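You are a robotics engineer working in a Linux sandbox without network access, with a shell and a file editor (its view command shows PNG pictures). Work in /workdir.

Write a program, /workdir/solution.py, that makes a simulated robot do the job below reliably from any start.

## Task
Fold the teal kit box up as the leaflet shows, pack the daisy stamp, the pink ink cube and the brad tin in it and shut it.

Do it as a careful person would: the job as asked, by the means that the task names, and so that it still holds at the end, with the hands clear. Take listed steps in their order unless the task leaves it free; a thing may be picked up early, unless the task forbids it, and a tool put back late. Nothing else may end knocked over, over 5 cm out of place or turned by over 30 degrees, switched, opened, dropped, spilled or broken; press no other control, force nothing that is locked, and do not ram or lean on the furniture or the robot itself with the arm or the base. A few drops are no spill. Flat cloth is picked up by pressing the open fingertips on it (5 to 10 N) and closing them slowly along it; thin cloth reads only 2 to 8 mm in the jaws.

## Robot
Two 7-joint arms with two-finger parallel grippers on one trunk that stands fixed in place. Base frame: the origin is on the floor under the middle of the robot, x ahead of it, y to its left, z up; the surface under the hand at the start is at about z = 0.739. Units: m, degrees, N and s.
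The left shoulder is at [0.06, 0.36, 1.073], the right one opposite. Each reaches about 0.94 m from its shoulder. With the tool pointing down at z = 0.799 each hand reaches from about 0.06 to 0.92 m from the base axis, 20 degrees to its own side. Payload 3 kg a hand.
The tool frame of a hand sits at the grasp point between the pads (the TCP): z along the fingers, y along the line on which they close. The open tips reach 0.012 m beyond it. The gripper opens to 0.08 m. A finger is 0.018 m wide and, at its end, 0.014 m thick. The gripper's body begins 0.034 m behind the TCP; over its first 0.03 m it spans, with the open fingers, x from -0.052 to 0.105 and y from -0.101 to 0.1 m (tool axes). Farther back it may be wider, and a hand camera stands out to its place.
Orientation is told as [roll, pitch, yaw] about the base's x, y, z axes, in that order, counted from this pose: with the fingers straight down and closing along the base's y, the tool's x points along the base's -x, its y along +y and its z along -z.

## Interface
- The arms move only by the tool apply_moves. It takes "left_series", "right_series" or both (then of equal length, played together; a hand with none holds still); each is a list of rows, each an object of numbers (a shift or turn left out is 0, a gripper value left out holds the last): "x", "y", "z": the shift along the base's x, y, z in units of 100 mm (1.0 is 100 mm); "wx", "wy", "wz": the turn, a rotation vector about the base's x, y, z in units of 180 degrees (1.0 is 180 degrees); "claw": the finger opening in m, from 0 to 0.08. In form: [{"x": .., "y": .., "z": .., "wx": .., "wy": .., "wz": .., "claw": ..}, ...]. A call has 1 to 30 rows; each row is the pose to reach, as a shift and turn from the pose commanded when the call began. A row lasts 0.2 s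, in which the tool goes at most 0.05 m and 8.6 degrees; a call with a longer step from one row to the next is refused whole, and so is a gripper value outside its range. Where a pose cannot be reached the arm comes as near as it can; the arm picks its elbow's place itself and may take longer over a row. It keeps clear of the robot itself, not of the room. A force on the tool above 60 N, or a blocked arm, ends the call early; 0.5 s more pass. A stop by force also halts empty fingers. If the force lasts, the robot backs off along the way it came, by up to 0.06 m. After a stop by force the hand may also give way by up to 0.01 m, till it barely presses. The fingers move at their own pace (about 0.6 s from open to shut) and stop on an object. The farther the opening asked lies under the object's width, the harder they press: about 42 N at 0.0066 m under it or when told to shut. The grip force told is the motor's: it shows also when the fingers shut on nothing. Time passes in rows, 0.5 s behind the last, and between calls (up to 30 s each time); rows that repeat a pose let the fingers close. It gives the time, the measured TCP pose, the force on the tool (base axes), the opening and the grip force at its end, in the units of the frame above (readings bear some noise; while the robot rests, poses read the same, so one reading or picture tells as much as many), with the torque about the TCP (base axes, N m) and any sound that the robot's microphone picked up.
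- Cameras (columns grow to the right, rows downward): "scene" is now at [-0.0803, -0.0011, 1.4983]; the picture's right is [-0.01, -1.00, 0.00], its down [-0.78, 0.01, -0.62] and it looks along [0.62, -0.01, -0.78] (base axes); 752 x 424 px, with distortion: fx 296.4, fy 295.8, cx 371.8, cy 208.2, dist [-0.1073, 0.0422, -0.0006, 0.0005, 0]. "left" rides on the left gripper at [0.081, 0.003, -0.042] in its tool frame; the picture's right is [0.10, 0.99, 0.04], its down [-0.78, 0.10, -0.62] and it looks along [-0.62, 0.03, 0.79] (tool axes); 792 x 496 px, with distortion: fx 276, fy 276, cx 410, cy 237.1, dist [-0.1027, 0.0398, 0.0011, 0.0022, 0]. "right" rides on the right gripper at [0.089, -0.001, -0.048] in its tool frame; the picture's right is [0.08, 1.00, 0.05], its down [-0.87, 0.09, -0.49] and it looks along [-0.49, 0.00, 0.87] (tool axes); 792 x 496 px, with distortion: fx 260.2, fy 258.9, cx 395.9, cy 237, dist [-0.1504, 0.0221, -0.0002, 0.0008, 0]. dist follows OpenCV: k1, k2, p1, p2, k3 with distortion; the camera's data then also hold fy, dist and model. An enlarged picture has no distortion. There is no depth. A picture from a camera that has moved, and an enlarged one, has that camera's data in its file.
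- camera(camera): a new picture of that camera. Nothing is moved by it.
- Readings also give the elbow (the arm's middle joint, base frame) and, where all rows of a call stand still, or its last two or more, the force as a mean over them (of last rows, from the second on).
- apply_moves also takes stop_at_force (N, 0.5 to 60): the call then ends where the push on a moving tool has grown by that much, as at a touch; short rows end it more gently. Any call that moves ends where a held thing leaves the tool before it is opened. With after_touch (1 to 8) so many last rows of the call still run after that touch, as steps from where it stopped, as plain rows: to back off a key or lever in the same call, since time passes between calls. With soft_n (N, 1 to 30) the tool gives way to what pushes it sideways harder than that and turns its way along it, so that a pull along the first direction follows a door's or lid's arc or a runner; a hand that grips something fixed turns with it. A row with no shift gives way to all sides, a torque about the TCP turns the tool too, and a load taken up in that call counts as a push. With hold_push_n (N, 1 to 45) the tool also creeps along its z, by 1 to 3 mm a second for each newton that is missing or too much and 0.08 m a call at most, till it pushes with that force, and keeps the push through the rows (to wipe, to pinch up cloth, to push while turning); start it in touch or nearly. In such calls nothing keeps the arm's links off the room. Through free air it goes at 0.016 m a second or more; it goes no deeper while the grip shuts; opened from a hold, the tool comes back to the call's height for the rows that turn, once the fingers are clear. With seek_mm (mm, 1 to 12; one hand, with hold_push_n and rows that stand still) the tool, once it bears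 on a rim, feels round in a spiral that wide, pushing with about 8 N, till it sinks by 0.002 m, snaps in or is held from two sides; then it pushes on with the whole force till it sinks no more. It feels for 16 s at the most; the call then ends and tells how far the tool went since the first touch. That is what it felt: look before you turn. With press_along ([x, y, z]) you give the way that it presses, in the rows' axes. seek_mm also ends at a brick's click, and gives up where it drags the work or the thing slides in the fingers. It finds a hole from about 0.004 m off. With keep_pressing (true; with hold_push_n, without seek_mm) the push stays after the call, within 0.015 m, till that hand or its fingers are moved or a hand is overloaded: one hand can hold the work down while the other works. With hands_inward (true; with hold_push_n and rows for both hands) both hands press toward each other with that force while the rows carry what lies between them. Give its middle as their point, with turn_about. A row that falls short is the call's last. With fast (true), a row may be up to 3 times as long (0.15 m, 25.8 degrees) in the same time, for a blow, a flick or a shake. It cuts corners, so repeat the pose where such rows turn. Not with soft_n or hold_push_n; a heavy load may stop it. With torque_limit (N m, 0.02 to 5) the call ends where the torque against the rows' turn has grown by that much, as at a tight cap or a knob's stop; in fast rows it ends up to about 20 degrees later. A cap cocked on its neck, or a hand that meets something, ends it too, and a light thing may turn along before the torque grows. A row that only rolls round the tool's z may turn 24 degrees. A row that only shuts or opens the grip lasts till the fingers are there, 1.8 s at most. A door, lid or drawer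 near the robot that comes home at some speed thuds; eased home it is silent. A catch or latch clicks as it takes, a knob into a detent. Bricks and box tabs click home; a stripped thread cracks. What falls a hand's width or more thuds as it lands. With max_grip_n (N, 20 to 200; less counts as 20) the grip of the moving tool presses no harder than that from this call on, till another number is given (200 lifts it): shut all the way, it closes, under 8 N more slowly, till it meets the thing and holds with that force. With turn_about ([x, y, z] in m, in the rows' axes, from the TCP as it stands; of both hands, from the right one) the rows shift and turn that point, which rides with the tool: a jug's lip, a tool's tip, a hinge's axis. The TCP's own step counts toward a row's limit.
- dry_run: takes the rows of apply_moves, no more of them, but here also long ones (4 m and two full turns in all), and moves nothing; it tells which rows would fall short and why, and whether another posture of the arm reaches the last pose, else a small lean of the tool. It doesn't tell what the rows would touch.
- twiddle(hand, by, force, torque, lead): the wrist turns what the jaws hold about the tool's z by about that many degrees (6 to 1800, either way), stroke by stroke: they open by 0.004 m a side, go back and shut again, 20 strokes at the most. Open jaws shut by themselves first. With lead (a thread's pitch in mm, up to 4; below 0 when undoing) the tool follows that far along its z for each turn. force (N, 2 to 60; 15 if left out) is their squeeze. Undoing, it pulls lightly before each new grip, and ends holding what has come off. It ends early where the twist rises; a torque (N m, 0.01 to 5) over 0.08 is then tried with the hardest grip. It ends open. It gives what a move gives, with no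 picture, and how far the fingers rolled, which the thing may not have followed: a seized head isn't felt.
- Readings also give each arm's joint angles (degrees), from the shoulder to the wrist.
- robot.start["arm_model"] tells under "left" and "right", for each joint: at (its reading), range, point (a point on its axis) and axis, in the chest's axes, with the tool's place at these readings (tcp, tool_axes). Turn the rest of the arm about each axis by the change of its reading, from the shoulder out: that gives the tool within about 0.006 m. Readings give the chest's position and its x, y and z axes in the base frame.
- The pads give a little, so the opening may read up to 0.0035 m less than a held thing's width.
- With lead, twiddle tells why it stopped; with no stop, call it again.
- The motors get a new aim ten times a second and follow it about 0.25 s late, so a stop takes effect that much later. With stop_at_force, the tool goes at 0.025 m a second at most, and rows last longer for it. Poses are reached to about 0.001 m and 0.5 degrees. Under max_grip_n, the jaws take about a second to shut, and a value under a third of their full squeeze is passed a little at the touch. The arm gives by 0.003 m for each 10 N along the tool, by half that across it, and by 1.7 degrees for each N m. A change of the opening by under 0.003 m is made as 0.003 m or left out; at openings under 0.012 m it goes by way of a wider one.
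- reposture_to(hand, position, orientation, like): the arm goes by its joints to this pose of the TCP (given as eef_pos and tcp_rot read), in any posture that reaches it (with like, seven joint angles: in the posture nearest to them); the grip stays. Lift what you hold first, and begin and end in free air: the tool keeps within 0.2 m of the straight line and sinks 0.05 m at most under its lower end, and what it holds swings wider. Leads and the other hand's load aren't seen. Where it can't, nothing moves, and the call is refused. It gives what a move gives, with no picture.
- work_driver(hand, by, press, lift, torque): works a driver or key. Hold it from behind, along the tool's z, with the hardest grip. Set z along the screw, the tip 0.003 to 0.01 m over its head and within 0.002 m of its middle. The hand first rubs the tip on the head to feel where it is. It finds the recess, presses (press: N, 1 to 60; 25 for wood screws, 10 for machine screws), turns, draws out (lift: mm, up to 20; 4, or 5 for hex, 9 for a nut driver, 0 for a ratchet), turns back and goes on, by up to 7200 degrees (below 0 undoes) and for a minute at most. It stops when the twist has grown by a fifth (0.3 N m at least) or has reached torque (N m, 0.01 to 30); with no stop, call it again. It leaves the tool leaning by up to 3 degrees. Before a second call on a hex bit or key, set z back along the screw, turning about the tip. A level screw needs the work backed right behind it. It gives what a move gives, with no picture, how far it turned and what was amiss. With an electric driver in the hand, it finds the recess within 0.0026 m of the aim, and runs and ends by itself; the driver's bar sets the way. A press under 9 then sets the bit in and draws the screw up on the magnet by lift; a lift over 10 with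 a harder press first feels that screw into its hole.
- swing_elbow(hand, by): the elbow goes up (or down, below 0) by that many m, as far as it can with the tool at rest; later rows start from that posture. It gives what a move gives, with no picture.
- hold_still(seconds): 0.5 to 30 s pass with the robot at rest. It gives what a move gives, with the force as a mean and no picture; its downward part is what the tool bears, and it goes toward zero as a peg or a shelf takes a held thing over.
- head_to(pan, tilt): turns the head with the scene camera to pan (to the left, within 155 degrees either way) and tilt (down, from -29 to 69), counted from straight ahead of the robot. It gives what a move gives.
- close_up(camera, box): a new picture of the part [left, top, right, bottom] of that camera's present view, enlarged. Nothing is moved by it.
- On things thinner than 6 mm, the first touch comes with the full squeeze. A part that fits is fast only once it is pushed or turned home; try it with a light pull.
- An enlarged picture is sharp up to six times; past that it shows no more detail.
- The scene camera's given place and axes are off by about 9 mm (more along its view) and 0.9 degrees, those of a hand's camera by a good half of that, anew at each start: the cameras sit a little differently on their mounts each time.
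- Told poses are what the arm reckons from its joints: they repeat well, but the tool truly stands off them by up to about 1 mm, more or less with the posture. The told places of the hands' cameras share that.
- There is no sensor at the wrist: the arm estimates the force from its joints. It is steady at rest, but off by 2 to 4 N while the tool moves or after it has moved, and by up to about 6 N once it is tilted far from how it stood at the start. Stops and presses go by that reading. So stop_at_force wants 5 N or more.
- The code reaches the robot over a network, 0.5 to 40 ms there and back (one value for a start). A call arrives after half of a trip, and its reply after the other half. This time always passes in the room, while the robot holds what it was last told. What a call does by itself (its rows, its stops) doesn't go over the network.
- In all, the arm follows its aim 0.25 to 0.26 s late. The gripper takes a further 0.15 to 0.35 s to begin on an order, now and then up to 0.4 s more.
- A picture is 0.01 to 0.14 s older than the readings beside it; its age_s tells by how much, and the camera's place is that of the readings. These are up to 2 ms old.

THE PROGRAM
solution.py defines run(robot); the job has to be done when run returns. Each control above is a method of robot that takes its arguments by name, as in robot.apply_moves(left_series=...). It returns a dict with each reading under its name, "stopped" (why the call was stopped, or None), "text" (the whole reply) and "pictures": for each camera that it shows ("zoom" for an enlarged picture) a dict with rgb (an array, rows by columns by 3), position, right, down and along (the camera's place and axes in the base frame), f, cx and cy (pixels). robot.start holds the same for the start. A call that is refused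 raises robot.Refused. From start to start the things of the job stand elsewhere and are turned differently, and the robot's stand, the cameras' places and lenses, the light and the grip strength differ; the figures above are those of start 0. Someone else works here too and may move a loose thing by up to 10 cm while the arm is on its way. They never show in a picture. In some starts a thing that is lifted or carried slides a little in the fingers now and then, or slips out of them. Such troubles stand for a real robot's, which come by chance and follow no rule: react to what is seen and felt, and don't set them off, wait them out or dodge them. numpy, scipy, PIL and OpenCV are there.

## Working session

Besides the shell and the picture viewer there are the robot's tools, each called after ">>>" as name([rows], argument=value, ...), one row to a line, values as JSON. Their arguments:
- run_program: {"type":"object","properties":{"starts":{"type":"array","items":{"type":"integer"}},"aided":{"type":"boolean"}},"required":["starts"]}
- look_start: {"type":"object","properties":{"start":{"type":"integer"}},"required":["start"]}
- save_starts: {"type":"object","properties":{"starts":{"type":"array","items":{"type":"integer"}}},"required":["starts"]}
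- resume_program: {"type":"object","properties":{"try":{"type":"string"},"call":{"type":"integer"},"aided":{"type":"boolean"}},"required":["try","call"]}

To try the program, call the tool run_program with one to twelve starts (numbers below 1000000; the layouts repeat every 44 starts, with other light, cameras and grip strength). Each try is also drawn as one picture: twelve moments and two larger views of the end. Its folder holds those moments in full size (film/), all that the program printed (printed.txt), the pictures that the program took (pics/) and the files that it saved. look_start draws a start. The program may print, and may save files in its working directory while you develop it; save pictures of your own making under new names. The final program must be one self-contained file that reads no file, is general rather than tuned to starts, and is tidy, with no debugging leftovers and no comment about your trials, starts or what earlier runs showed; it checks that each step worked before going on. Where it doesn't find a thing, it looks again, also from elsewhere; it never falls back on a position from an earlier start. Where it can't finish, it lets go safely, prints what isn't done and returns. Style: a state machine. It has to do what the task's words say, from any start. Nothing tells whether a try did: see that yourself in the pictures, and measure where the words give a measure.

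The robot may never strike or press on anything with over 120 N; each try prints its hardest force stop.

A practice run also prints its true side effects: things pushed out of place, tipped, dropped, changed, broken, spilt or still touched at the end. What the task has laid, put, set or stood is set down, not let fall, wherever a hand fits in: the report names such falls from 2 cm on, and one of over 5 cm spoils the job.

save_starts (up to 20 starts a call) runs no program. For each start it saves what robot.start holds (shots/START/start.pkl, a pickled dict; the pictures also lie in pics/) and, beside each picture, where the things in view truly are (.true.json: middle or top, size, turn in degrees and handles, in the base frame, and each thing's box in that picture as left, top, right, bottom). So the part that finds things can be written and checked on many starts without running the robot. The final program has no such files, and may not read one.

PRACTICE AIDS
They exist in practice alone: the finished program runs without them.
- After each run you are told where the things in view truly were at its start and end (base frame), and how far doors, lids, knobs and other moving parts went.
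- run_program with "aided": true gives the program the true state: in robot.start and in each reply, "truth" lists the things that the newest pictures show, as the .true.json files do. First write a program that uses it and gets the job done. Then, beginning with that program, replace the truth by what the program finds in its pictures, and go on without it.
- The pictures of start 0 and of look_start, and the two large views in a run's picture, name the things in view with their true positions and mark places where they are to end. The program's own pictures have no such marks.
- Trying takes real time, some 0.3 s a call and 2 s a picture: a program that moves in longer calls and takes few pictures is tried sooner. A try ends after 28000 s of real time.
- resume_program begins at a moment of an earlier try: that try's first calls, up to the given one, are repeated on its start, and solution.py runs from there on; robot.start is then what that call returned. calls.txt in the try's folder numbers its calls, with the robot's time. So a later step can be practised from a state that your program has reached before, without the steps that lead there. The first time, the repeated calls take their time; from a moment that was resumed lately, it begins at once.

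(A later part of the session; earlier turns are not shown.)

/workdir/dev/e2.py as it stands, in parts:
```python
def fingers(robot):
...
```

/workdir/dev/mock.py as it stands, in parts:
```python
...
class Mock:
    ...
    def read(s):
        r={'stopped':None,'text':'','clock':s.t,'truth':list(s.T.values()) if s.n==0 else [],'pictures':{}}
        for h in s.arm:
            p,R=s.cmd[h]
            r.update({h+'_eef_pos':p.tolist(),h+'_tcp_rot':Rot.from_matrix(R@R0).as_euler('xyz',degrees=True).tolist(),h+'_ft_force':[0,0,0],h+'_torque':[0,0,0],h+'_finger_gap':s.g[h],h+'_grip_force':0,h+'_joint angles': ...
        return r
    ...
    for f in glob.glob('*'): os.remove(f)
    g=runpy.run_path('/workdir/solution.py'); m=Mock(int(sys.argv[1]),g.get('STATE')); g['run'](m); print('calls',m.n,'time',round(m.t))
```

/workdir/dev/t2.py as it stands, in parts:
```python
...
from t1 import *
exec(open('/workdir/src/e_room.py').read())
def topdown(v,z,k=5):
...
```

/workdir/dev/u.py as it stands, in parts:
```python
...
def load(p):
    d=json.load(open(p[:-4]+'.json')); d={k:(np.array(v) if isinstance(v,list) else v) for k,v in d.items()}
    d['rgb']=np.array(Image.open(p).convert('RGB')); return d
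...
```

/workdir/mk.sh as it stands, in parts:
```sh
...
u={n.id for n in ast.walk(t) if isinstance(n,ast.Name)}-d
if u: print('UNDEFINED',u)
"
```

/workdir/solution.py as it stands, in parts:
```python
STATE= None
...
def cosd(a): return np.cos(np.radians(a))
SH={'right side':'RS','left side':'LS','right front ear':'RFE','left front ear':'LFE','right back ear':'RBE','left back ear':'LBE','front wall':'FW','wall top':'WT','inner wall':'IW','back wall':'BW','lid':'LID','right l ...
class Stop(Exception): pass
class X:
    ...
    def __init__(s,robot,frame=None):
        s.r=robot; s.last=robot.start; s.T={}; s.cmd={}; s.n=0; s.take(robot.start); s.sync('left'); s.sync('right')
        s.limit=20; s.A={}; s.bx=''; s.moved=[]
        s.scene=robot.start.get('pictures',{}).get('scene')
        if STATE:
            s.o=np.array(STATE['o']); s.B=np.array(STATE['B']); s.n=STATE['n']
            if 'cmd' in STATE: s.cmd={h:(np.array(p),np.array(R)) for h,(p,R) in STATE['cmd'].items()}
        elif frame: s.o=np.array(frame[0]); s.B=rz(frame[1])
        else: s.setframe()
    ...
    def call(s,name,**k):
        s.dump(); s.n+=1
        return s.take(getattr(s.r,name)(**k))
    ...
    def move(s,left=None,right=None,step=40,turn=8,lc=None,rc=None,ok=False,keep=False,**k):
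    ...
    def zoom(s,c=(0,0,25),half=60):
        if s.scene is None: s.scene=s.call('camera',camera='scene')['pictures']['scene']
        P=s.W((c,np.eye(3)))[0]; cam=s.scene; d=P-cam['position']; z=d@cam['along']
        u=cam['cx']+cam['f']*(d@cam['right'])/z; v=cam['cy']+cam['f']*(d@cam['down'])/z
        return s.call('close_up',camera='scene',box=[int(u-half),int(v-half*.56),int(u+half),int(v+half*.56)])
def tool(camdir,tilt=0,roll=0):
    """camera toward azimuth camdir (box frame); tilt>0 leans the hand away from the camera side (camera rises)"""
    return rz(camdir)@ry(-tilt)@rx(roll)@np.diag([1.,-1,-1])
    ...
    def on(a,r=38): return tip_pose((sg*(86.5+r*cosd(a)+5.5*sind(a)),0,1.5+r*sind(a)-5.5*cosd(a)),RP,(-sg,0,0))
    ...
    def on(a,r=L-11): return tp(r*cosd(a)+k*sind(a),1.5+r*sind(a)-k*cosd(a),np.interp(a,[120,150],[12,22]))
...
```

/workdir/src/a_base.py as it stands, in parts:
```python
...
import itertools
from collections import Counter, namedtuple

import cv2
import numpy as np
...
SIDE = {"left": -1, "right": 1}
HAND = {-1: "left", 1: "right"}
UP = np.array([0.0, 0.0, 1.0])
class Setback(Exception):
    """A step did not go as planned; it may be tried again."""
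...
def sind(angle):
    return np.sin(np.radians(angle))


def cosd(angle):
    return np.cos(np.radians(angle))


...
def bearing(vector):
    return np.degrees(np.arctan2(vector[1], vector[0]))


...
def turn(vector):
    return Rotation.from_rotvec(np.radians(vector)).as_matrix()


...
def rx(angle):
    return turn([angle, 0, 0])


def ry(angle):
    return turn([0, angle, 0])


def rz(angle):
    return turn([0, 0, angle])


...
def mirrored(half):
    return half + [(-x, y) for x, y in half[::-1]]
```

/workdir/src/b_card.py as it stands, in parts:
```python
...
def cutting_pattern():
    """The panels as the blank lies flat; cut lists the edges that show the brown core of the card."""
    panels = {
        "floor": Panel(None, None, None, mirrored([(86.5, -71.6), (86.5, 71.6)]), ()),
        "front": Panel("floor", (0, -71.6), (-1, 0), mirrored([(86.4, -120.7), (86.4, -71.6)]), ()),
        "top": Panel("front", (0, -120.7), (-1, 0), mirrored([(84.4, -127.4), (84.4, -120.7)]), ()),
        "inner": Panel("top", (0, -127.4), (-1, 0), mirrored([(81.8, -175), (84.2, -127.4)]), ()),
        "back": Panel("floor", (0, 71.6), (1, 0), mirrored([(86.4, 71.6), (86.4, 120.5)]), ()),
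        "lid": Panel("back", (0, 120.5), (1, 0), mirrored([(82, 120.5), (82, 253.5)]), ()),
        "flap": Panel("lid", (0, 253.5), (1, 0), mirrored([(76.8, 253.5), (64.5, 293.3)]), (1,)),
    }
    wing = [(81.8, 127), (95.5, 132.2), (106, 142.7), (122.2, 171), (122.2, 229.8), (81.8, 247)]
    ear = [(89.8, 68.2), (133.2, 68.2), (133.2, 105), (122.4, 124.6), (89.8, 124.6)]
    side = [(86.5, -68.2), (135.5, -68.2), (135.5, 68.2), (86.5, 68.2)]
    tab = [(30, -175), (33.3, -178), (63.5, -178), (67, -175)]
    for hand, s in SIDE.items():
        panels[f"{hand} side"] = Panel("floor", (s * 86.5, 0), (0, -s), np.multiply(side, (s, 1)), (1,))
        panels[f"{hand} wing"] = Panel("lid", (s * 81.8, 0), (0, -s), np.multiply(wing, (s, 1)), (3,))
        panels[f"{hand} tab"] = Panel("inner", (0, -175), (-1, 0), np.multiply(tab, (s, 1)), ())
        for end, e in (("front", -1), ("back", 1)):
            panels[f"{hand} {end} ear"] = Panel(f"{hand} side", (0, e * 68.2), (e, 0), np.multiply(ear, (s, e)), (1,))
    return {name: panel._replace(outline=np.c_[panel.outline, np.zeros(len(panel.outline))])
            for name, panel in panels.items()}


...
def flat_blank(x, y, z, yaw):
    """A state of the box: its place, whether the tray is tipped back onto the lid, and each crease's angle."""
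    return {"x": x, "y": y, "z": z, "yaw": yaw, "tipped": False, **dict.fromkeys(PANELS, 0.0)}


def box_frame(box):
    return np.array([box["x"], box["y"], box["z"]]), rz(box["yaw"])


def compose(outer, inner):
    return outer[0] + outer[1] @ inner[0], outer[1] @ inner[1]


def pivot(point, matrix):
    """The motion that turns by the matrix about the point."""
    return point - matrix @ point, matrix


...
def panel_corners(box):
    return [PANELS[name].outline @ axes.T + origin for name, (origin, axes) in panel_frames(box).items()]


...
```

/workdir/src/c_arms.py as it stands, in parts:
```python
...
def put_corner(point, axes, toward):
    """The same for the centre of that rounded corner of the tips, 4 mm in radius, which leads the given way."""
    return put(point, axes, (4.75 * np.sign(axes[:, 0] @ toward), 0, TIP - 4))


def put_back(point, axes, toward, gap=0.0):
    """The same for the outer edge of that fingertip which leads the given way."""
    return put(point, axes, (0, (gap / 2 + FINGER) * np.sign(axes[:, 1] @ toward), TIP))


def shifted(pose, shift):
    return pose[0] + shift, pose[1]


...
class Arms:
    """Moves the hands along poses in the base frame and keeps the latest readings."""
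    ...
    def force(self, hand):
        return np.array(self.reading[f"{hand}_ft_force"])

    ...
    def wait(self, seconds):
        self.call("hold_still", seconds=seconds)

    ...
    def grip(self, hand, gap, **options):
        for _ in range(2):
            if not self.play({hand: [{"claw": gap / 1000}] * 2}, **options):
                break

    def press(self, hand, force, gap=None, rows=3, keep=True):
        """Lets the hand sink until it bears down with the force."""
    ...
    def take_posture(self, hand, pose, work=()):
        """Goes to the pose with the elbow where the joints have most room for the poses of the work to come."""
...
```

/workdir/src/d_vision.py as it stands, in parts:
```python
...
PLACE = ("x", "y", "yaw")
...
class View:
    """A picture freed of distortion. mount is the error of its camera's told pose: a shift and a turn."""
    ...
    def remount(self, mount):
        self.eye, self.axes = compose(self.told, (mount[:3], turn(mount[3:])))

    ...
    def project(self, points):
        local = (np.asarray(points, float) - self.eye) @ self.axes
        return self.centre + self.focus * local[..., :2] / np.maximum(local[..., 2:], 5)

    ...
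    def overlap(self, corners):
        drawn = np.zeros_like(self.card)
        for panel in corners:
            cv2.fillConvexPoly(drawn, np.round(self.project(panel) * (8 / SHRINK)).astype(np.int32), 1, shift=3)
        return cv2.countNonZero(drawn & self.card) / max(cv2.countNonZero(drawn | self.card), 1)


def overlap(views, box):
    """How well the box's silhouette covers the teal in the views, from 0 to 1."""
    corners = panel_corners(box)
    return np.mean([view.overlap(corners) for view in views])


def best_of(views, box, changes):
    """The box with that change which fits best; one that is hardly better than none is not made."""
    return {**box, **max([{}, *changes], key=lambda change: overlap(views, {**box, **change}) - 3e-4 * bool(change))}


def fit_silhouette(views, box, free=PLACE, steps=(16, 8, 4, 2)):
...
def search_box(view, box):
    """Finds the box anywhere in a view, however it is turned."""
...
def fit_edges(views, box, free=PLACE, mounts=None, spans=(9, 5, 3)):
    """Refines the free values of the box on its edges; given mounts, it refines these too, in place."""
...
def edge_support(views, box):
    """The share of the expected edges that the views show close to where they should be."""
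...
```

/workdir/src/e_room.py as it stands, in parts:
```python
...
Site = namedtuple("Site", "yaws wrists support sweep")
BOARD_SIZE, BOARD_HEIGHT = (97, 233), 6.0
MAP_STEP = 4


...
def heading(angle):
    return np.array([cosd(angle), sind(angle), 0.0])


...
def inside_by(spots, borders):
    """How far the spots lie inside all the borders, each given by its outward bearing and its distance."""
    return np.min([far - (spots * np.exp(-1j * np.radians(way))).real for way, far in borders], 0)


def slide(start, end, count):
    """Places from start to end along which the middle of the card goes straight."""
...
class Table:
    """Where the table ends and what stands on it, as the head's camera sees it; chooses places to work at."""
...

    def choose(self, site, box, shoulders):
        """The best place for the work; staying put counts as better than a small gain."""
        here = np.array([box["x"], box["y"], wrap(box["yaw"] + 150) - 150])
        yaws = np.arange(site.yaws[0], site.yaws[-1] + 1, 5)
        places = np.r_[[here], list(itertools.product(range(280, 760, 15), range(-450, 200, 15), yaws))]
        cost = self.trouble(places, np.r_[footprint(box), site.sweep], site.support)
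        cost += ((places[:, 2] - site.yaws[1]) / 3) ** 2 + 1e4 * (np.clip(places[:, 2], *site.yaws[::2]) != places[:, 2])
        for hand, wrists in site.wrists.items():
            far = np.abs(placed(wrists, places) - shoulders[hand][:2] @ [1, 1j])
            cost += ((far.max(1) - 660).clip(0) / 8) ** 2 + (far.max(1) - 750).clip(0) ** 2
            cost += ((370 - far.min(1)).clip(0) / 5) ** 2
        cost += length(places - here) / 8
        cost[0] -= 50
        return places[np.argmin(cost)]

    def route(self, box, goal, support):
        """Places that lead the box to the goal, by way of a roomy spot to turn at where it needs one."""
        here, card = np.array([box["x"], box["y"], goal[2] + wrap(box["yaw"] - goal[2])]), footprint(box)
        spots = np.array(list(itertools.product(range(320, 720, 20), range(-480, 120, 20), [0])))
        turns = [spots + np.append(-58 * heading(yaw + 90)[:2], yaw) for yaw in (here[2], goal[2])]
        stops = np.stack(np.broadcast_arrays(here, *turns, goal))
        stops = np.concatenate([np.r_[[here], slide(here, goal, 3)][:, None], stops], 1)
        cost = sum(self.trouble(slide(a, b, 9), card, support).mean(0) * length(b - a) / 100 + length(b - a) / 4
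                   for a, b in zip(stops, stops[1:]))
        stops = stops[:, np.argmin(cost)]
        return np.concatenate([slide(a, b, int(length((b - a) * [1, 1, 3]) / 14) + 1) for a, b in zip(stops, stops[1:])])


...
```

```bash
cd /workdir
cat > src/g_bench.py <<'E'
# ---------------------------------------------------------------------------------------------- the workbench

ROUGH_TABLE_HEIGHT = 739.0
TRAVEL_HEIGHT = 215.0


class Bench:
    """Keeps track of the box and moves the hands about it. Poses are given in the box frame."""

    def __init__(self, robot):
        self.arms = Arms(robot)
        self.mounts = {camera: np.zeros(6) for camera in ("scene", *SIDE)}
        self.box = flat_blank(500, 0, ROUGH_TABLE_HEIGHT, 0)
        self.table = self.overview = None

    def world(self, pose):
        return compose(box_frame(self.box), pose)

    def go(self, hand, path, gap=None, **options):
        path = path if isinstance(path, list) else [path]
        return self.arms.move({hand: [self.world(pose) for pose in path]}, {hand: gap}, **options)

    def approach(self, hand, pose, gap, work=()):
        """Comes down to the pose from high on the hand's own side, in a posture that suits the work."""
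        place, axes = self.world(pose)
        high = np.array([place[0], place[1] - 60 * SIDE[hand], max(place[2], self.box["z"] + TRAVEL_HEIGHT)])
        self.arms.take_posture(hand, (self.off_wall(high), axes), [self.world(p) for p in (pose, *work)])
        self.go(hand, pose, gap)

    def off_wall(self, place):
        room = inside_by(place[:2] @ [1, 1j], [self.table.end]) if self.table else np.inf
        return place + [0, max(140 - room, 0), 0]

    def rise(self, *hands):
        paths = {}
        for hand in hands:
            place, axes = self.arms.pose(hand)
            way = self.box["z"] + TRAVEL_HEIGHT - place[2]
            if way > 10:
                paths[hand] = [(place + way / 2 * UP, axes), (self.off_wall(place + [0, -50 * SIDE[hand], way]), axes)]
        if paths:
            self.arms.move(paths)

    def feel(self, hand, pose, leeway=3):
        """How much higher than the pose the hand meets something firm."""
        self.go(hand, shifted(pose, leeway * UP), step=25)
        self.arms.press(hand, 8, rows=3 + int(leeway / 2), keep=False)
        if self.arms.force(hand)[2] < 4:
            raise Setback(f"the {hand} hand felt nothing under it")
        return self.arms.pose(hand)[0][2] - self.world(pose)[0][2]

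    def hold(self, hand, spot, axes, gap, force=28):
        """Pins the card down at the spot; the push stays until the hand moves again."""
        pose = put_corner(np.add(spot, (0, 0, 7)), axes, -UP)
        self.approach(hand, shifted(pose, 75 * UP), gap, [pose])
        self.go(hand, pose, step=25)
        self.arms.press(hand, force, rows=5)

    def view(self, camera):
        return View(camera, self.arms.call("camera", camera=camera)["pictures"][camera], self.mounts[camera])

    def close_up(self, points):
        pixels = self.overview.project(points)
        frame = np.clip([pixels.min(0) - 22, pixels.max(0) + 22], 0, self.overview.size - 1).astype(int)
        reply = self.arms.call("close_up", camera="scene", box=frame.ravel().tolist())
        return View("scene", reply["pictures"]["zoom"], self.mounts["scene"])

    def view_all_round(self, twist=0, height=240):
        """Pictures of the box from the head and from both hands, which stand back on opposite sides of it."""
        corners = np.concatenate(panel_corners(self.box))
        middle = (corners.min(0) + corners.max(0)) / 2
        self.rise(*SIDE)
        for hand, s in SIDE.items():
            x, y, _ = middle + (height - 20) * heading(twist - 90 * s)
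            place = self.off_wall(np.array([np.clip(x, 360, 660), y, self.box["z"] + height]))
            self.arms.take_posture(hand, (place, tool(twist - 90 * s)))
        self.arms.move(dict(self.arms.aim), dict.fromkeys(SIDE, 80))
        self.arms.wait(0.5)
        return [self.close_up(corners), self.view("left"), self.view("right")]

    def survey(self, *creases):
        """Measures where the box is and how far the creases are folded."""
        for _ in range(3):
            views = self.view_all_round()
            box = measure_box(views, self.box, creases)
            if overlap(views, box) > 0.8 and edge_support(views, box) > 0.55:
                self.box = box
                return
            self.box = search_box(self.view("scene"), box)
        raise Setback("the box is not to be made out")

    def glance(self, hand):
        """Corrects the box's place from where the hand hovers, and notices if it has been moved."""
        self.arms.wait(0.5)
        views = [self.view(hand)]
        box = fit_edges(views, self.box, spans=(14, 7, 4))
        if edge_support(views, box) < 0.35:
            raise Setback("the box is no longer where it was")
        self.box = box

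    def look_round(self):
        """Finds the blank and the table, feels its height and calibrates the cameras on the blank's outline."""
        self.rise(*SIDE)
        for hand, s in SIDE.items():
            self.arms.take_posture(hand, (np.array([450, -450 * s, self.box["z"] + 300]), tool(180)))
        self.overview = self.view("scene")
        self.box = search_box(self.overview, self.box)
        if overlap([self.overview], self.box) < 0.7:
            self.arms.call("head_to", pan=-10, tilt=50)
            raise Setback("the flat box is not in sight")
        middle = put((0, 0, 2 * HALF_CARD), tool(-120 - self.box["yaw"]))
        self.approach("right", shifted(middle, 80 * UP), 0)
        self.box["z"] += self.feel("right", middle, leeway=25)
        views = [view for place in ((45, 215), (-45, 215), (0, 260)) for view in self.view_all_round(*place)]
        box = fit_edges(views, fit_silhouette(views, self.box), mounts=self.mounts, spans=(20, 12, 6, 3))
        if min(edge_support([view], box) for view in views) < 0.5:
            raise Setback("the pictures of the flat box do not agree")
        self.box = box
        self.overview.remount(self.mounts["scene"])
        self.table = Table(self.overview, search_box(self.overview, box))

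    def slide_blank(self, site):
        """Slides the flat blank to the site under the fingertips of both hands, a part of a turn at a time."""
        for _ in range(6):
            places = self.table.way_to(site, self.box, self.arms.shoulder)
            if not len(places):
                return
            places = places[np.abs(places[:, 2] - places[0, 2]) < 70]
            across = -90 - (places[0, 2] + places[-1, 2]) / 2
            grips = {hand: put(100 * s * heading(across) - 2 * UP, tool(across + 90 - 90 * s)) for hand, s in SIDE.items()}
            for hand, pose in grips.items():
                self.approach(hand, shifted(pose, 70 * UP), 0)
            self.glance("left")
            for height, step in ((12, 25), (0, 4)):
                self.arms.move({hand: self.world(shifted(pose, height * UP)) for hand, pose in grips.items()}, step=step)
            self.steer(grips, places)
            self.survey()
        raise Setback("the blank would not slide into place")

    def steer(self, grips, places):
        """Takes the box along the places with the hands that are on it."""
        boxes = [{**self.box, **dict(zip(PLACE, place))} for place in places]
        if boxes:
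            self.arms.move({hand: [compose(box_frame(box), pose) for box in boxes] for hand, pose in grips.items()})
            self.box = boxes[-1]

    def pinch(self, grasp, work=()):
        """The right hand takes a wall of the box between its fingers."""
        self.approach("right", shifted(grasp, -60 * grasp[1][:, 2]), 40, [grasp, *work])
        self.glance("right")
        self.go("right", grasp, step=15)
        self.arms.grip("right", 0)
        if not 0.8 < self.arms.gap("right") < 14:
            raise Setback("the fingers missed the wall")

    def unpinch(self, grasp):
        self.arms.grip("right", 40)
        self.go("right", shifted(grasp, -60 * grasp[1][:, 2]), step=20)


E
cat > src/h_job.py <<'E'
# ---------------------------------------------------------------------------------------------- the job

FLOOR = mirrored([(86, -71), (86, 71)])
SIDES_SITE = Site((-130, -100, -70), {hand: [(s * 100, 195), (s * 170, 0), (s * 74, -118)] for hand, s in SIDE.items()},
                  FLOOR + mirrored([(165, 0), (55, 220)]), mirrored([(175, 0)]))
FRONT_SITE = Site((-200, -175, -145), {"left": [(47, -220), (100, -110), (47, -57)], "right": [(0, 180), (0, 90)]},
                  FLOOR + [(0, 140), (47, -200)], [(47, -210), (47, -245)])
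BACK_SITE = Site((-200, -150, -110), {"right": [(0, -68), (0, 300)]}, FLOOR + [(0, 200)], [(0, 400)])
LID_SITE = Site((-130, -105, -60), {"left": [(-80, 200), (-170, 212)], "right": [(170, 212), (45, 350), (0, -68)]},
                mirrored([(150, 212), (45, 320), (60, 0)]), mirrored([(162, 212), (45, 335)]))
PACK_SITE = Site((-200, -180, -160), {"left": mirrored([(55, 0)]), "right": [(0, 380), (0, 150)]},
                 mirrored([(110, -100), (110, 100)]), [(0, 470), (0, -100)])


def rising(angle):
    """The way that starts along the box's y and is turned up by the angle."""
    return np.array([0, cosd(angle), sind(angle)])


def front_grasp(tilt=0.0):
    """The grasp on the front wall while the tray is tilted back about the back wall's crease."""
    return compose(pivot(BACK_HINGE, rx(-tilt)), (np.array([0, FRONT_Y, 30.0]), tool(0)))


def on_inner_wall(front, top, far, off=HALF_CARD):
    """A point on the outside of the inner wall, with the front wall and the wall's top folded by these angles."""
    return (np.array([0, -71.6, HALF_CARD]) + 49.1 * rising(180 - front) + 6.7 * rising(180 - front - top / 2)
            + far * rising(180 - front - top) + off * rising(270 - front - top))


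def on_lid(slope):
    """The open right hand pushes the lid, which rises at the slope; at last its rear finger backs the back wall."""
    wall, far = np.interp(slope, [30, 45, 90, 125], [30, 40, 70, 90]), np.interp(slope, [90, 128, 152, 180], [122, 85, 70, 73])
    point = BACK_HINGE + WALL * rising(wall) + far * rising(slope) + HALF_CARD * rising(slope - 90)
    if slope < 152:
        lean = np.interp(slope, [40, 90, 128, 152], [25, 42, 42, 38])
    else:
        lean = np.degrees(np.arccos(min((73.6 - point[1]) / 80, 0.96)))
    return put(point, rx(-lean) @ tool(0), (0, np.interp(180 - slope - lean, [-6, 6], [40, 40 + FINGER]), TIP))


def on_flap(slope, fold):
    """The left fingertips on the outside of the flap, folded that far under the lid."""
    point = BACK_HINGE + WALL * UP + LID * rising(slope) + 28 * rising(slope + fold) + 5.5 * rising(slope + fold - 90)
    return put_corner(np.maximum(point, (0, -np.inf, 66)), tool(90, -58), (0, 1, 0))


class Job(Bench):
    def crease(self, hand, name, along, top, holder, sideways=False):
        """Folds a panel up from the table to the top angle and holds it there, so that the crease sets.

        The back of a finger first catches the panel's edge and lifts it; the finger then goes under it and pushes.
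        """
        panel = PANELS[name]
        out = np.cross(UP, np.append(panel.axis, 0))
        hinge = np.append(panel.hinge, 0) + along * np.abs(np.append(panel.axis, 0))
        width = ((panel.outline - hinge) @ out).max()

        def back(far, height, lean=0.0):
            axes = turn(lean * np.cross(UP, out)) @ tool(0 if sideways else -90)
            return put_back(hinge + far * out + height * UP, axes, -out)

        def tip(far, height, lean=12.0):
            if sideways:
                return back(far, height, 0.8 * lean)
            return put_corner(hinge + far * out + height * UP, tool(bearing(out), lean), -out)

        def arc(angle, far, off):
            return far * cosd(angle) + off * sind(angle), HALF_CARD + far * sind(angle) - off * cosd(angle)

        def lifting(angle, short):
            return back(*arc(angle, width - short, 0.8), np.interp(angle, [0, 25, 70], [0, 3, 15]))

        def pushing(angle):
            return tip(*arc(angle, width - 11, stand), np.interp(angle, [120, 150], [12, 22]))

        stand = HALF_CARD + (0 if sideways else 4)
        self.approach(hand, back(width + 8, 75), 0, [back(width, 0), tip(width, 8), pushing(top)])
        self.glance(hand)
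        hinge = hinge + UP * self.feel(hand, back(width + 8, 0))
        self.go(hand, back(width + 30, 75))
        self.hold(HAND[-SIDE[hand]], *holder)
        self.glance(hand)
        if self.box[name] < 22:
            self.go(hand, [back(width + 7, 40), back(width + 7, 5)], step=30)
            self.go(hand, back(width + 6, 0.8), step=3)
            self.go(hand, [back(width + 1, 0.8), back(width - 3, 0.8), *(lifting(min(a, 60), 8.5) for a in range(0, 86, 5))])
            self.go(hand, [lifting(48, 6), lifting(36, 2), lifting(28, -4), back(width + 10, 16)])
        self.go(hand, [tip(width + 10, 16), tip(width + 10, stand + 2.5)])
        self.go(hand, [tip(width + 3, stand + 2.5), tip(width - 3, stand + 2.5), *map(pushing, np.linspace(30, top, 18))])
        self.arms.wait(8)
        self.go(hand, [*map(pushing, np.linspace(top, 0.45 * top, 10)), tip(45, 75)])
        self.box[name] = 0.6 * top

    def raise_side(self, hand):
        s = SIDE[hand]
        if max(self.box["left side"], self.box["right side"]) < 10:
            self.slide_blank(SIDES_SITE)
        self.crease(hand, f"{hand} side", 0, 138, ((-25 * s, 0, 3), tool(90 + 90 * s, 10), 60))

    def turn_ears(self, hand):
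        """Forks each ear of a side round its crease, then overbends it by sliding the fingers along the side."""
        s, ends = SIDE[hand], {-1: f"{hand} front ear", 1: f"{hand} back ear"}
        lean = 90 - self.box[f"{hand} side"]

        def fork(e, angle, up=0):
            axes = ry(s * np.interp(angle, [0, 70, 140], [lean, 5, -4])) @ rz(s * e * angle)
            return compose((np.array([s * 86.5, e * 68.2, HALF_CARD]), axes),
                           (np.array([0, e * 30, 38 + up]), tool(90 - 90 * s - 90 * s * e)))

        def astride(y, height=24):
            return put((s * 74, y, height), tool(-90))

        self.hold(HAND[-s], (-55 * s, 195, 3), tool(90 + 90 * s, 12), 40)
        for e, name in ends.items():
            start = self.box[name]
            if start < 55:
                self.rise(hand)
                self.approach(hand, fork(e, start, 45), 36, [fork(e, 60), fork(e, 125)])
                self.glance(hand)
                self.go(hand, fork(e, start), step=20)
                self.arms.grip(hand, 6)
                self.go(hand, [fork(e, angle) for angle in np.linspace(start, 125, 18)])
                self.arms.wait(2)
                self.go(hand, [fork(e, angle) for angle in np.linspace(125, 70, 9)])
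                self.arms.grip(hand, 30)
                self.go(hand, fork(e, 70, 50))
        self.rise(hand)
        self.approach(hand, astride(-115, 75), 30, [astride(115)])
        for e, name in ends.items():
            self.go(hand, [astride(e * 115, 75), astride(e * 115)], step=30)
            self.go(hand, astride(e * 33), step=7)
            self.arms.wait(7)
            self.go(hand, [astride(e * 92), astride(e * 92, 75)], step=12)
            self.box[name] = 89

    def lock_front(self):
        """Raises the front wall, rolls it over the ears and squeezes it until its tabs click into the slots."""
        spread = 34

        def finger(point, lean=0.0, aside=0.0, inside=False):
            axes = rx(lean) @ tool(0, aside)
            edge = (-spread / 2 if inside else spread / 2 + FINGER) * np.sign(axes[1, 1])
            return put(np.add(point, (47, 0, 0)), axes, (5 * (aside > 0), edge, TIP))

        def lifting(front, far):
            return finger(on_inner_wall(front, min(20, 2 * front), far, 0.8) + ground * UP, front / 8)

        def astride(y, height):
            return put((47, y, height), tool(0))

        places = self.table.way_to(FRONT_SITE, self.box, self.arms.shoulder)
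        if len(places):
            grasp = compose((np.array([86.5, 0, HALF_CARD]), ry(90 - self.box["right side"])), (34 * UP, tool(90)))
            self.pinch(grasp)
            self.steer({"right": grasp}, places)
            self.unpinch(grasp)
            self.survey()
        self.approach("left", finger((0, -186, 75)), spread, [finger((0, -74, 14), 15, 15, True), astride(-61, 10)])
        self.glance("left")
        ground = self.feel("left", finger((0, -186, 0)))
        self.go("left", finger((0, -186, 75)))
        self.hold("right", (0, 135, 3), tool(90, 12), 80)
        self.glance("left")
        self.go("left", [finger((0, -186, 40)), finger((0, -186, 5))], step=30)
        self.go("left", finger((0, -185, ground + 0.8)), step=3)
        self.go("left", [*(finger((0, y, ground + 0.8)) for y in (-180, -176, -172.5)),
                         *(lifting(min(front, 30), 42) for front in np.arange(0, 43, 2.5))])
        self.go("left", [lifting(22, 45), lifting(15, 50), lifting(12, 56), finger((0, -188, 25)), finger((0, -188, 8))])
        self.rise("right")
        self.hold("right", (0, 69, RIM - 1), tool(90, 6), 80, 20)
        self.arms.press("right", 28, gap=72, rows=6)
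        self.go("left", [finger((0, -176, 8)),
                         *(finger(on_inner_wall(a, min(25, 2 * a), 42 - 0.15 * a), 3) for a in range(4, 41, 4))])
        self.go("left", [finger(on_inner_wall(a, 5 + a / 2, 36), 3) for a in range(45, 91, 5)])
        self.go("left", [finger(on_inner_wall(90, a, 37), (a - 50) / 3, (a - 50) / 3) for a in range(55, 96, 5)])
        self.go("left", [finger((0, -74, height), 15, 15, True) for height in (36, 14)], step=2)
        self.rise("right")
        self.go("left", astride(-74 + spread / 2, 18), step=3, swing=4)
        self.go("left", astride(-61, 18), 25)
        self.go("left", astride(-61, 10), step=2)
        clicks = self.arms.clicks
        for _ in range(4):
            self.go("left", astride(-66, 10), 0, step=1)
            self.arms.grip("left", 0)
            if self.arms.gap("left") < 11:
                self.arms.press("left", 22, rows=8, keep=False)
            self.arms.grip("left", 24)
            if self.arms.clicks >= clicks + 2:
                break
        self.box.update({"front": 90, "top": 89, "inner": 91, "left side": 89, "right side": 89,
                         "left front ear": 90, "right front ear": 90})

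    def tilt_tray(self, start, end):
        self.go("right", [shifted(front_grasp(tilt), -0.7 * sind(tilt) * UP) for tilt in np.linspace(start, end, 18)])

    def raise_back(self):
        """Creases the back wall by standing the tray on it, and leaves the tray tilted, with the lid on the table."""
        self.pinch(front_grasp(), [front_grasp(45), front_grasp(88)])
        self.steer({"right": front_grasp()}, self.table.way_to(BACK_SITE, self.box, self.arms.shoulder))
        self.tilt_tray(0, 88)
        self.arms.wait(8)
        self.tilt_tray(88, 0)
        self.box["back"] = 44
        self.steer({"right": front_grasp()}, self.table.way_to(LID_SITE, self.box, self.arms.shoulder))
        self.tilt_tray(0, 44)
        self.box["tipped"] = True
        self.unpinch(front_grasp(44))

    def fold_wing(self, hand):
        s = SIDE[hand]
        self.crease(hand, f"{hand} wing", 212, 153, ((-35 * s, 200, 3), tool(90 + 90 * s, 12), 20))

    def fold_flap(self):
        self.crease("right", "flap", 45, 104, ((-35, 205, 3), tool(180, 12), 20), sideways=True)

    def set_upright(self):
        tilt = self.box["back"] * self.box["tipped"]
        self.pinch(front_grasp(tilt), [front_grasp()])
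        self.tilt_tray(tilt, 0)
        self.box["tipped"] = False
        self.steer({"right": front_grasp()}, self.table.way_to(PACK_SITE, self.box, self.arms.shoulder))
        self.unpinch(front_grasp())

    def shut(self):
        """The left hand holds the tray and then tucks the flap in while the right hand brings the lid down."""
        def over_front(y, height):
            return put_corner((0, y, height), tool(90, -58), -UP)

        start = self.box["back"] + self.box["lid"] - 8
        self.hold("left", (0, FRONT_Y, RIM), tool(90, -58), 40, 18)
        self.approach("right", shifted(on_lid(start), (0, 35, 60)), 80, [on_lid(slope) for slope in (90, 150, 180)])
        self.go("right", [shifted(on_lid(start), (0, 35, 0)), on_lid(start)], step=20)
        self.go("right", [on_lid(slope) for slope in np.linspace(start, 128, 16)])
        self.go("right", [on_lid(slope) for slope in np.linspace(128, 151, 12)])
        self.go("left", over_front(FRONT_Y, 64), step=3)
        self.go("left", [over_front(-125, 64), over_front(-125, 90)], step=15)
        self.go("left", [on_flap(151, fold) for fold in np.linspace(45, 108, 11)], step=6)
        self.arms.move({"right": [self.world(on_lid(slope)) for slope in (153, 156, 159)],
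                        "left": [self.world(on_flap(slope, 108)) for slope in (153, 156, 159)]})
        self.go("right", [on_lid(slope) for slope in (161, 164, 167, 170)])
        self.go("left", shifted(on_flap(159, 108), (0, -40, 10)))
        self.go("right", [on_lid(slope) for slope in np.linspace(170, 183, 7)], guard=25)
        self.arms.wait(8)
        self.go("right", shifted(on_lid(180), (0, 15, 80)), step=20)
        self.box.update({"back": 90, "lid": 90, "flap": 90, "left wing": 90, "right wing": 90})


State = namedtuple("State", "action creases reached")


def states(job):
    """The states in the leaflet's order: what is done, which creases are then measured, and when to go on."""
    def folding(action, least, *creases):
        return State(action, creases, lambda: min(job.box[name] for name in creases) > least)

    return {
        "find the box": State(job.look_round, (), lambda: job.table is not None),
        **{f"raise the {hand} side": folding(partial(job.raise_side, hand), 74, f"{hand} side") for hand in SIDE},
        **{f"turn the {hand} ears in": folding(partial(job.turn_ears, hand), 74, f"{hand} side", f"{hand} front ear",
                                               f"{hand} back ear") for hand in SIDE},
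        "lock the front wall": folding(job.lock_front, 80, "front"),
        "raise the back wall": folding(job.raise_back, 28, "back"),
        **{f"fold the {hand} wing": folding(partial(job.fold_wing, hand), 85, f"{hand} wing") for hand in SIDE},
        "fold the flap": folding(job.fold_flap, 45, "flap"),
        "set the tray upright": State(job.set_upright, ("back",), lambda: not job.box["tipped"]),
        "shut the lid": folding(job.shut, 86, "lid"),
    }


def run(robot):
    job = Job(robot)
    for name, state in states(job).items():
        for _ in range(2):
            state.action()
            job.survey(*state.creases)
            if state.reached():
                break
E
python3 - <<'E'
import re
p='/workdir/src/e_room.py'; s=open(p).read()
s=s.replace('''1e4 * (np.clip(places[:, 2], *site.yaws[::2]) != places[:, 2])''','''1e4 * (np.abs(places[:, 2] - yaws.mean()) > np.ptp(yaws) / 2 + 4)''')
s=s.replace("((370 - far.min(1))","((340 - far.min(1))")
s=s.replace('''    def choose(self, site, box, shoulders):
        """The best place for the work; staying put counts as better than a small gain."""''','''    def way_to(self, site, box, shoulders):
        """The places that lead the box to the best one for the work; none if moving it gains little."""''')
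s=s.replace('''        return places[np.argmin(cost)]
''','''        return self.route(box, places[np.argmin(cost)]) if np.argmin(cost) else places[:0]
''')
s=s.replace("def route(self, box, goal, support):","def route(self, box, goal):").replace("slide(a, b, 9), card, support)","slide(a, b, 9), card, FLOOR)")
s=s.replace("MAP_STEP = 4\n","FLOOR = PANELS[\"floor\"].outline[:, :2].tolist()\nMAP_STEP = 4\n")
open(p,'w').write(s)
p='/workdir/src/h_job.py'; s=open(p).read()
s=s.replace("FLOOR = mirrored([(86, -71), (86, 71)])\n","")
open(p,'w').write(s)
p='/workdir/src/a_base.py'; s=open(p).read()
s=s.replace("from collections import Counter, namedtuple\n","from collections import Counter, namedtuple\nfrom functools import partial\n")
open(p,'w').write(s)
p='/workdir/src/d_vision.py'; s=open(p).read()
s+='''def measure_box(views, box, creases):
    """Fits the box's place and the angles of the creases, which may be far from what was expected."""
    box = fit_silhouette(views, box)
    for name in creases:
        box = best_of(views, box, [{name: angle} for angle in range(0, 111, 10)])
    box = fit_silhouette(views, box, PLACE + creases, (4, 2))
    return fit_edges(views, box, PLACE + creases)


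'''
open(p,'w').write(s)
E
cat > b.sh <<'E'
#!/bin/bash
# ./b.sh            final build;   ./b.sh dev "OPT=dict(...)" [RUN STATE-NAME]   build with dev hook
cd /workdir; cat src/*.py > solution.py
if [ "$1" = dev ]; then
python3 - >> solution.py <<F
import glob,pickle,base64,sys
print('OPT=dict($2)')
blob=None
if "$3":
    d=glob.glob('runs/$3*')[0]; L=[l.split('|') for l in open(d+'/states.txt') if "$4" in l.split('|')[1]]
    n,name,blob=L[0]; print('resume',d,'call',n,name,file=sys.stderr); blob=blob.strip()
print('BLOB=',repr(blob))
F
cat dev/hook.py >> solution.py; fi
python3 -c "
import ast,builtins,sys
src=open('solution.py').read(); t=ast.parse(src)
d={n.id for n in ast.walk(t) if isinstance(n,ast.Name) and not isinstance(n.ctx,ast.Load)}|{n.name for n in ast.walk(t) if isinstance(n,(ast.FunctionDef,ast.ClassDef,ast.ExceptHandler))}|{n.arg for n in ast.walk(t) if isinstance(n,ast.arg)}|{(a.asname or a.name) for n in ast.walk(t) if isinstance(n,(ast.Import,ast.ImportFrom)) for a in n.names}|set(dir(builtins))
u={n.id for n in ast.walk(t) if isinstance(n,ast.Name)}-d
if u: print('UNDEFINED',u)
"
E
chmod +x b.sh; python3 - <<'E'
import pickle
d=pickle.load(open('/workdir/shots/3/start.pkl','rb')); print(list(d)); print({k:v for k,v in d['pictures']['left'].items() if k!='rgb'}.keys()); print(d['arm_model']['left']['range'],d['arm_model']['right']['range'])
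E
grep -n reposture runs/040*/calls.txt | cut -c1-200; head -3 runs/040*/calls.txt | cut -c1-200; grep -h "short by" runs/*/log.txt | head -2 | cut -c1-500
```

```text
['stopped', 'text', 'clock', 'left_eef_pos', 'left_tcp_rot', 'left_ft_force', 'left_torque', 'left_finger_gap', 'left_grip_force', 'left_joint angles', 'left_elbow', 'right_eef_pos', 'right_tcp_rot', 'right_ft_force', 'right_torque', 'right_finger_gap', 'right_grip_force', 'right_joint angles', 'right_elbow', 'chest position', 'chest axes', 'head pan, tilt', 'pictures', 'arm_model']
dict_keys(['position', 'right', 'down', 'along', 'f', 'cx', 'cy', 'fy', 'dist', 'model', 'age_s'])
[[-164.0, 164.0], [-99.0, 99.0], [-164.0, 164.0], [6.0, 174.0], [-164.0, 164.0], [-33.0, 179.0], [-209.0, 119.0]] [[-164.0, 164.0], [-99.0, 99.0], [-164.0, 164.0], [6.0, 174.0], [-164.0, 164.0], [-33.0, 179.0], [-209.0, 119.0]]
199:199 459.2 s reposture_to
1 3.0 s apply_moves
2 3.9 s apply_moves
3 5.0 s apply_moves
#69 ear138 L(-97.0,0.6,53.6) F(1,-2,1) |  box(-0,-1,1) y-167 t0  ['left hand out of reach, approached as far as the arm can: row 7 (row 7: joint 7 at its end (1 is at the shoulder); short by 0.002 m and 5.0 degrees)']
#84 f90 L(-0.1,-85.7,85.0) F(3,-6,4) | RFE=81 LFE=81 FW=64 box(-2,5,1) y-87 t0  ['left hand out of reach, approached as far as the arm can: row 3 (row 3: the arm would meet the other arm; short by 0.005 m and 1.0 degrees)']
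```

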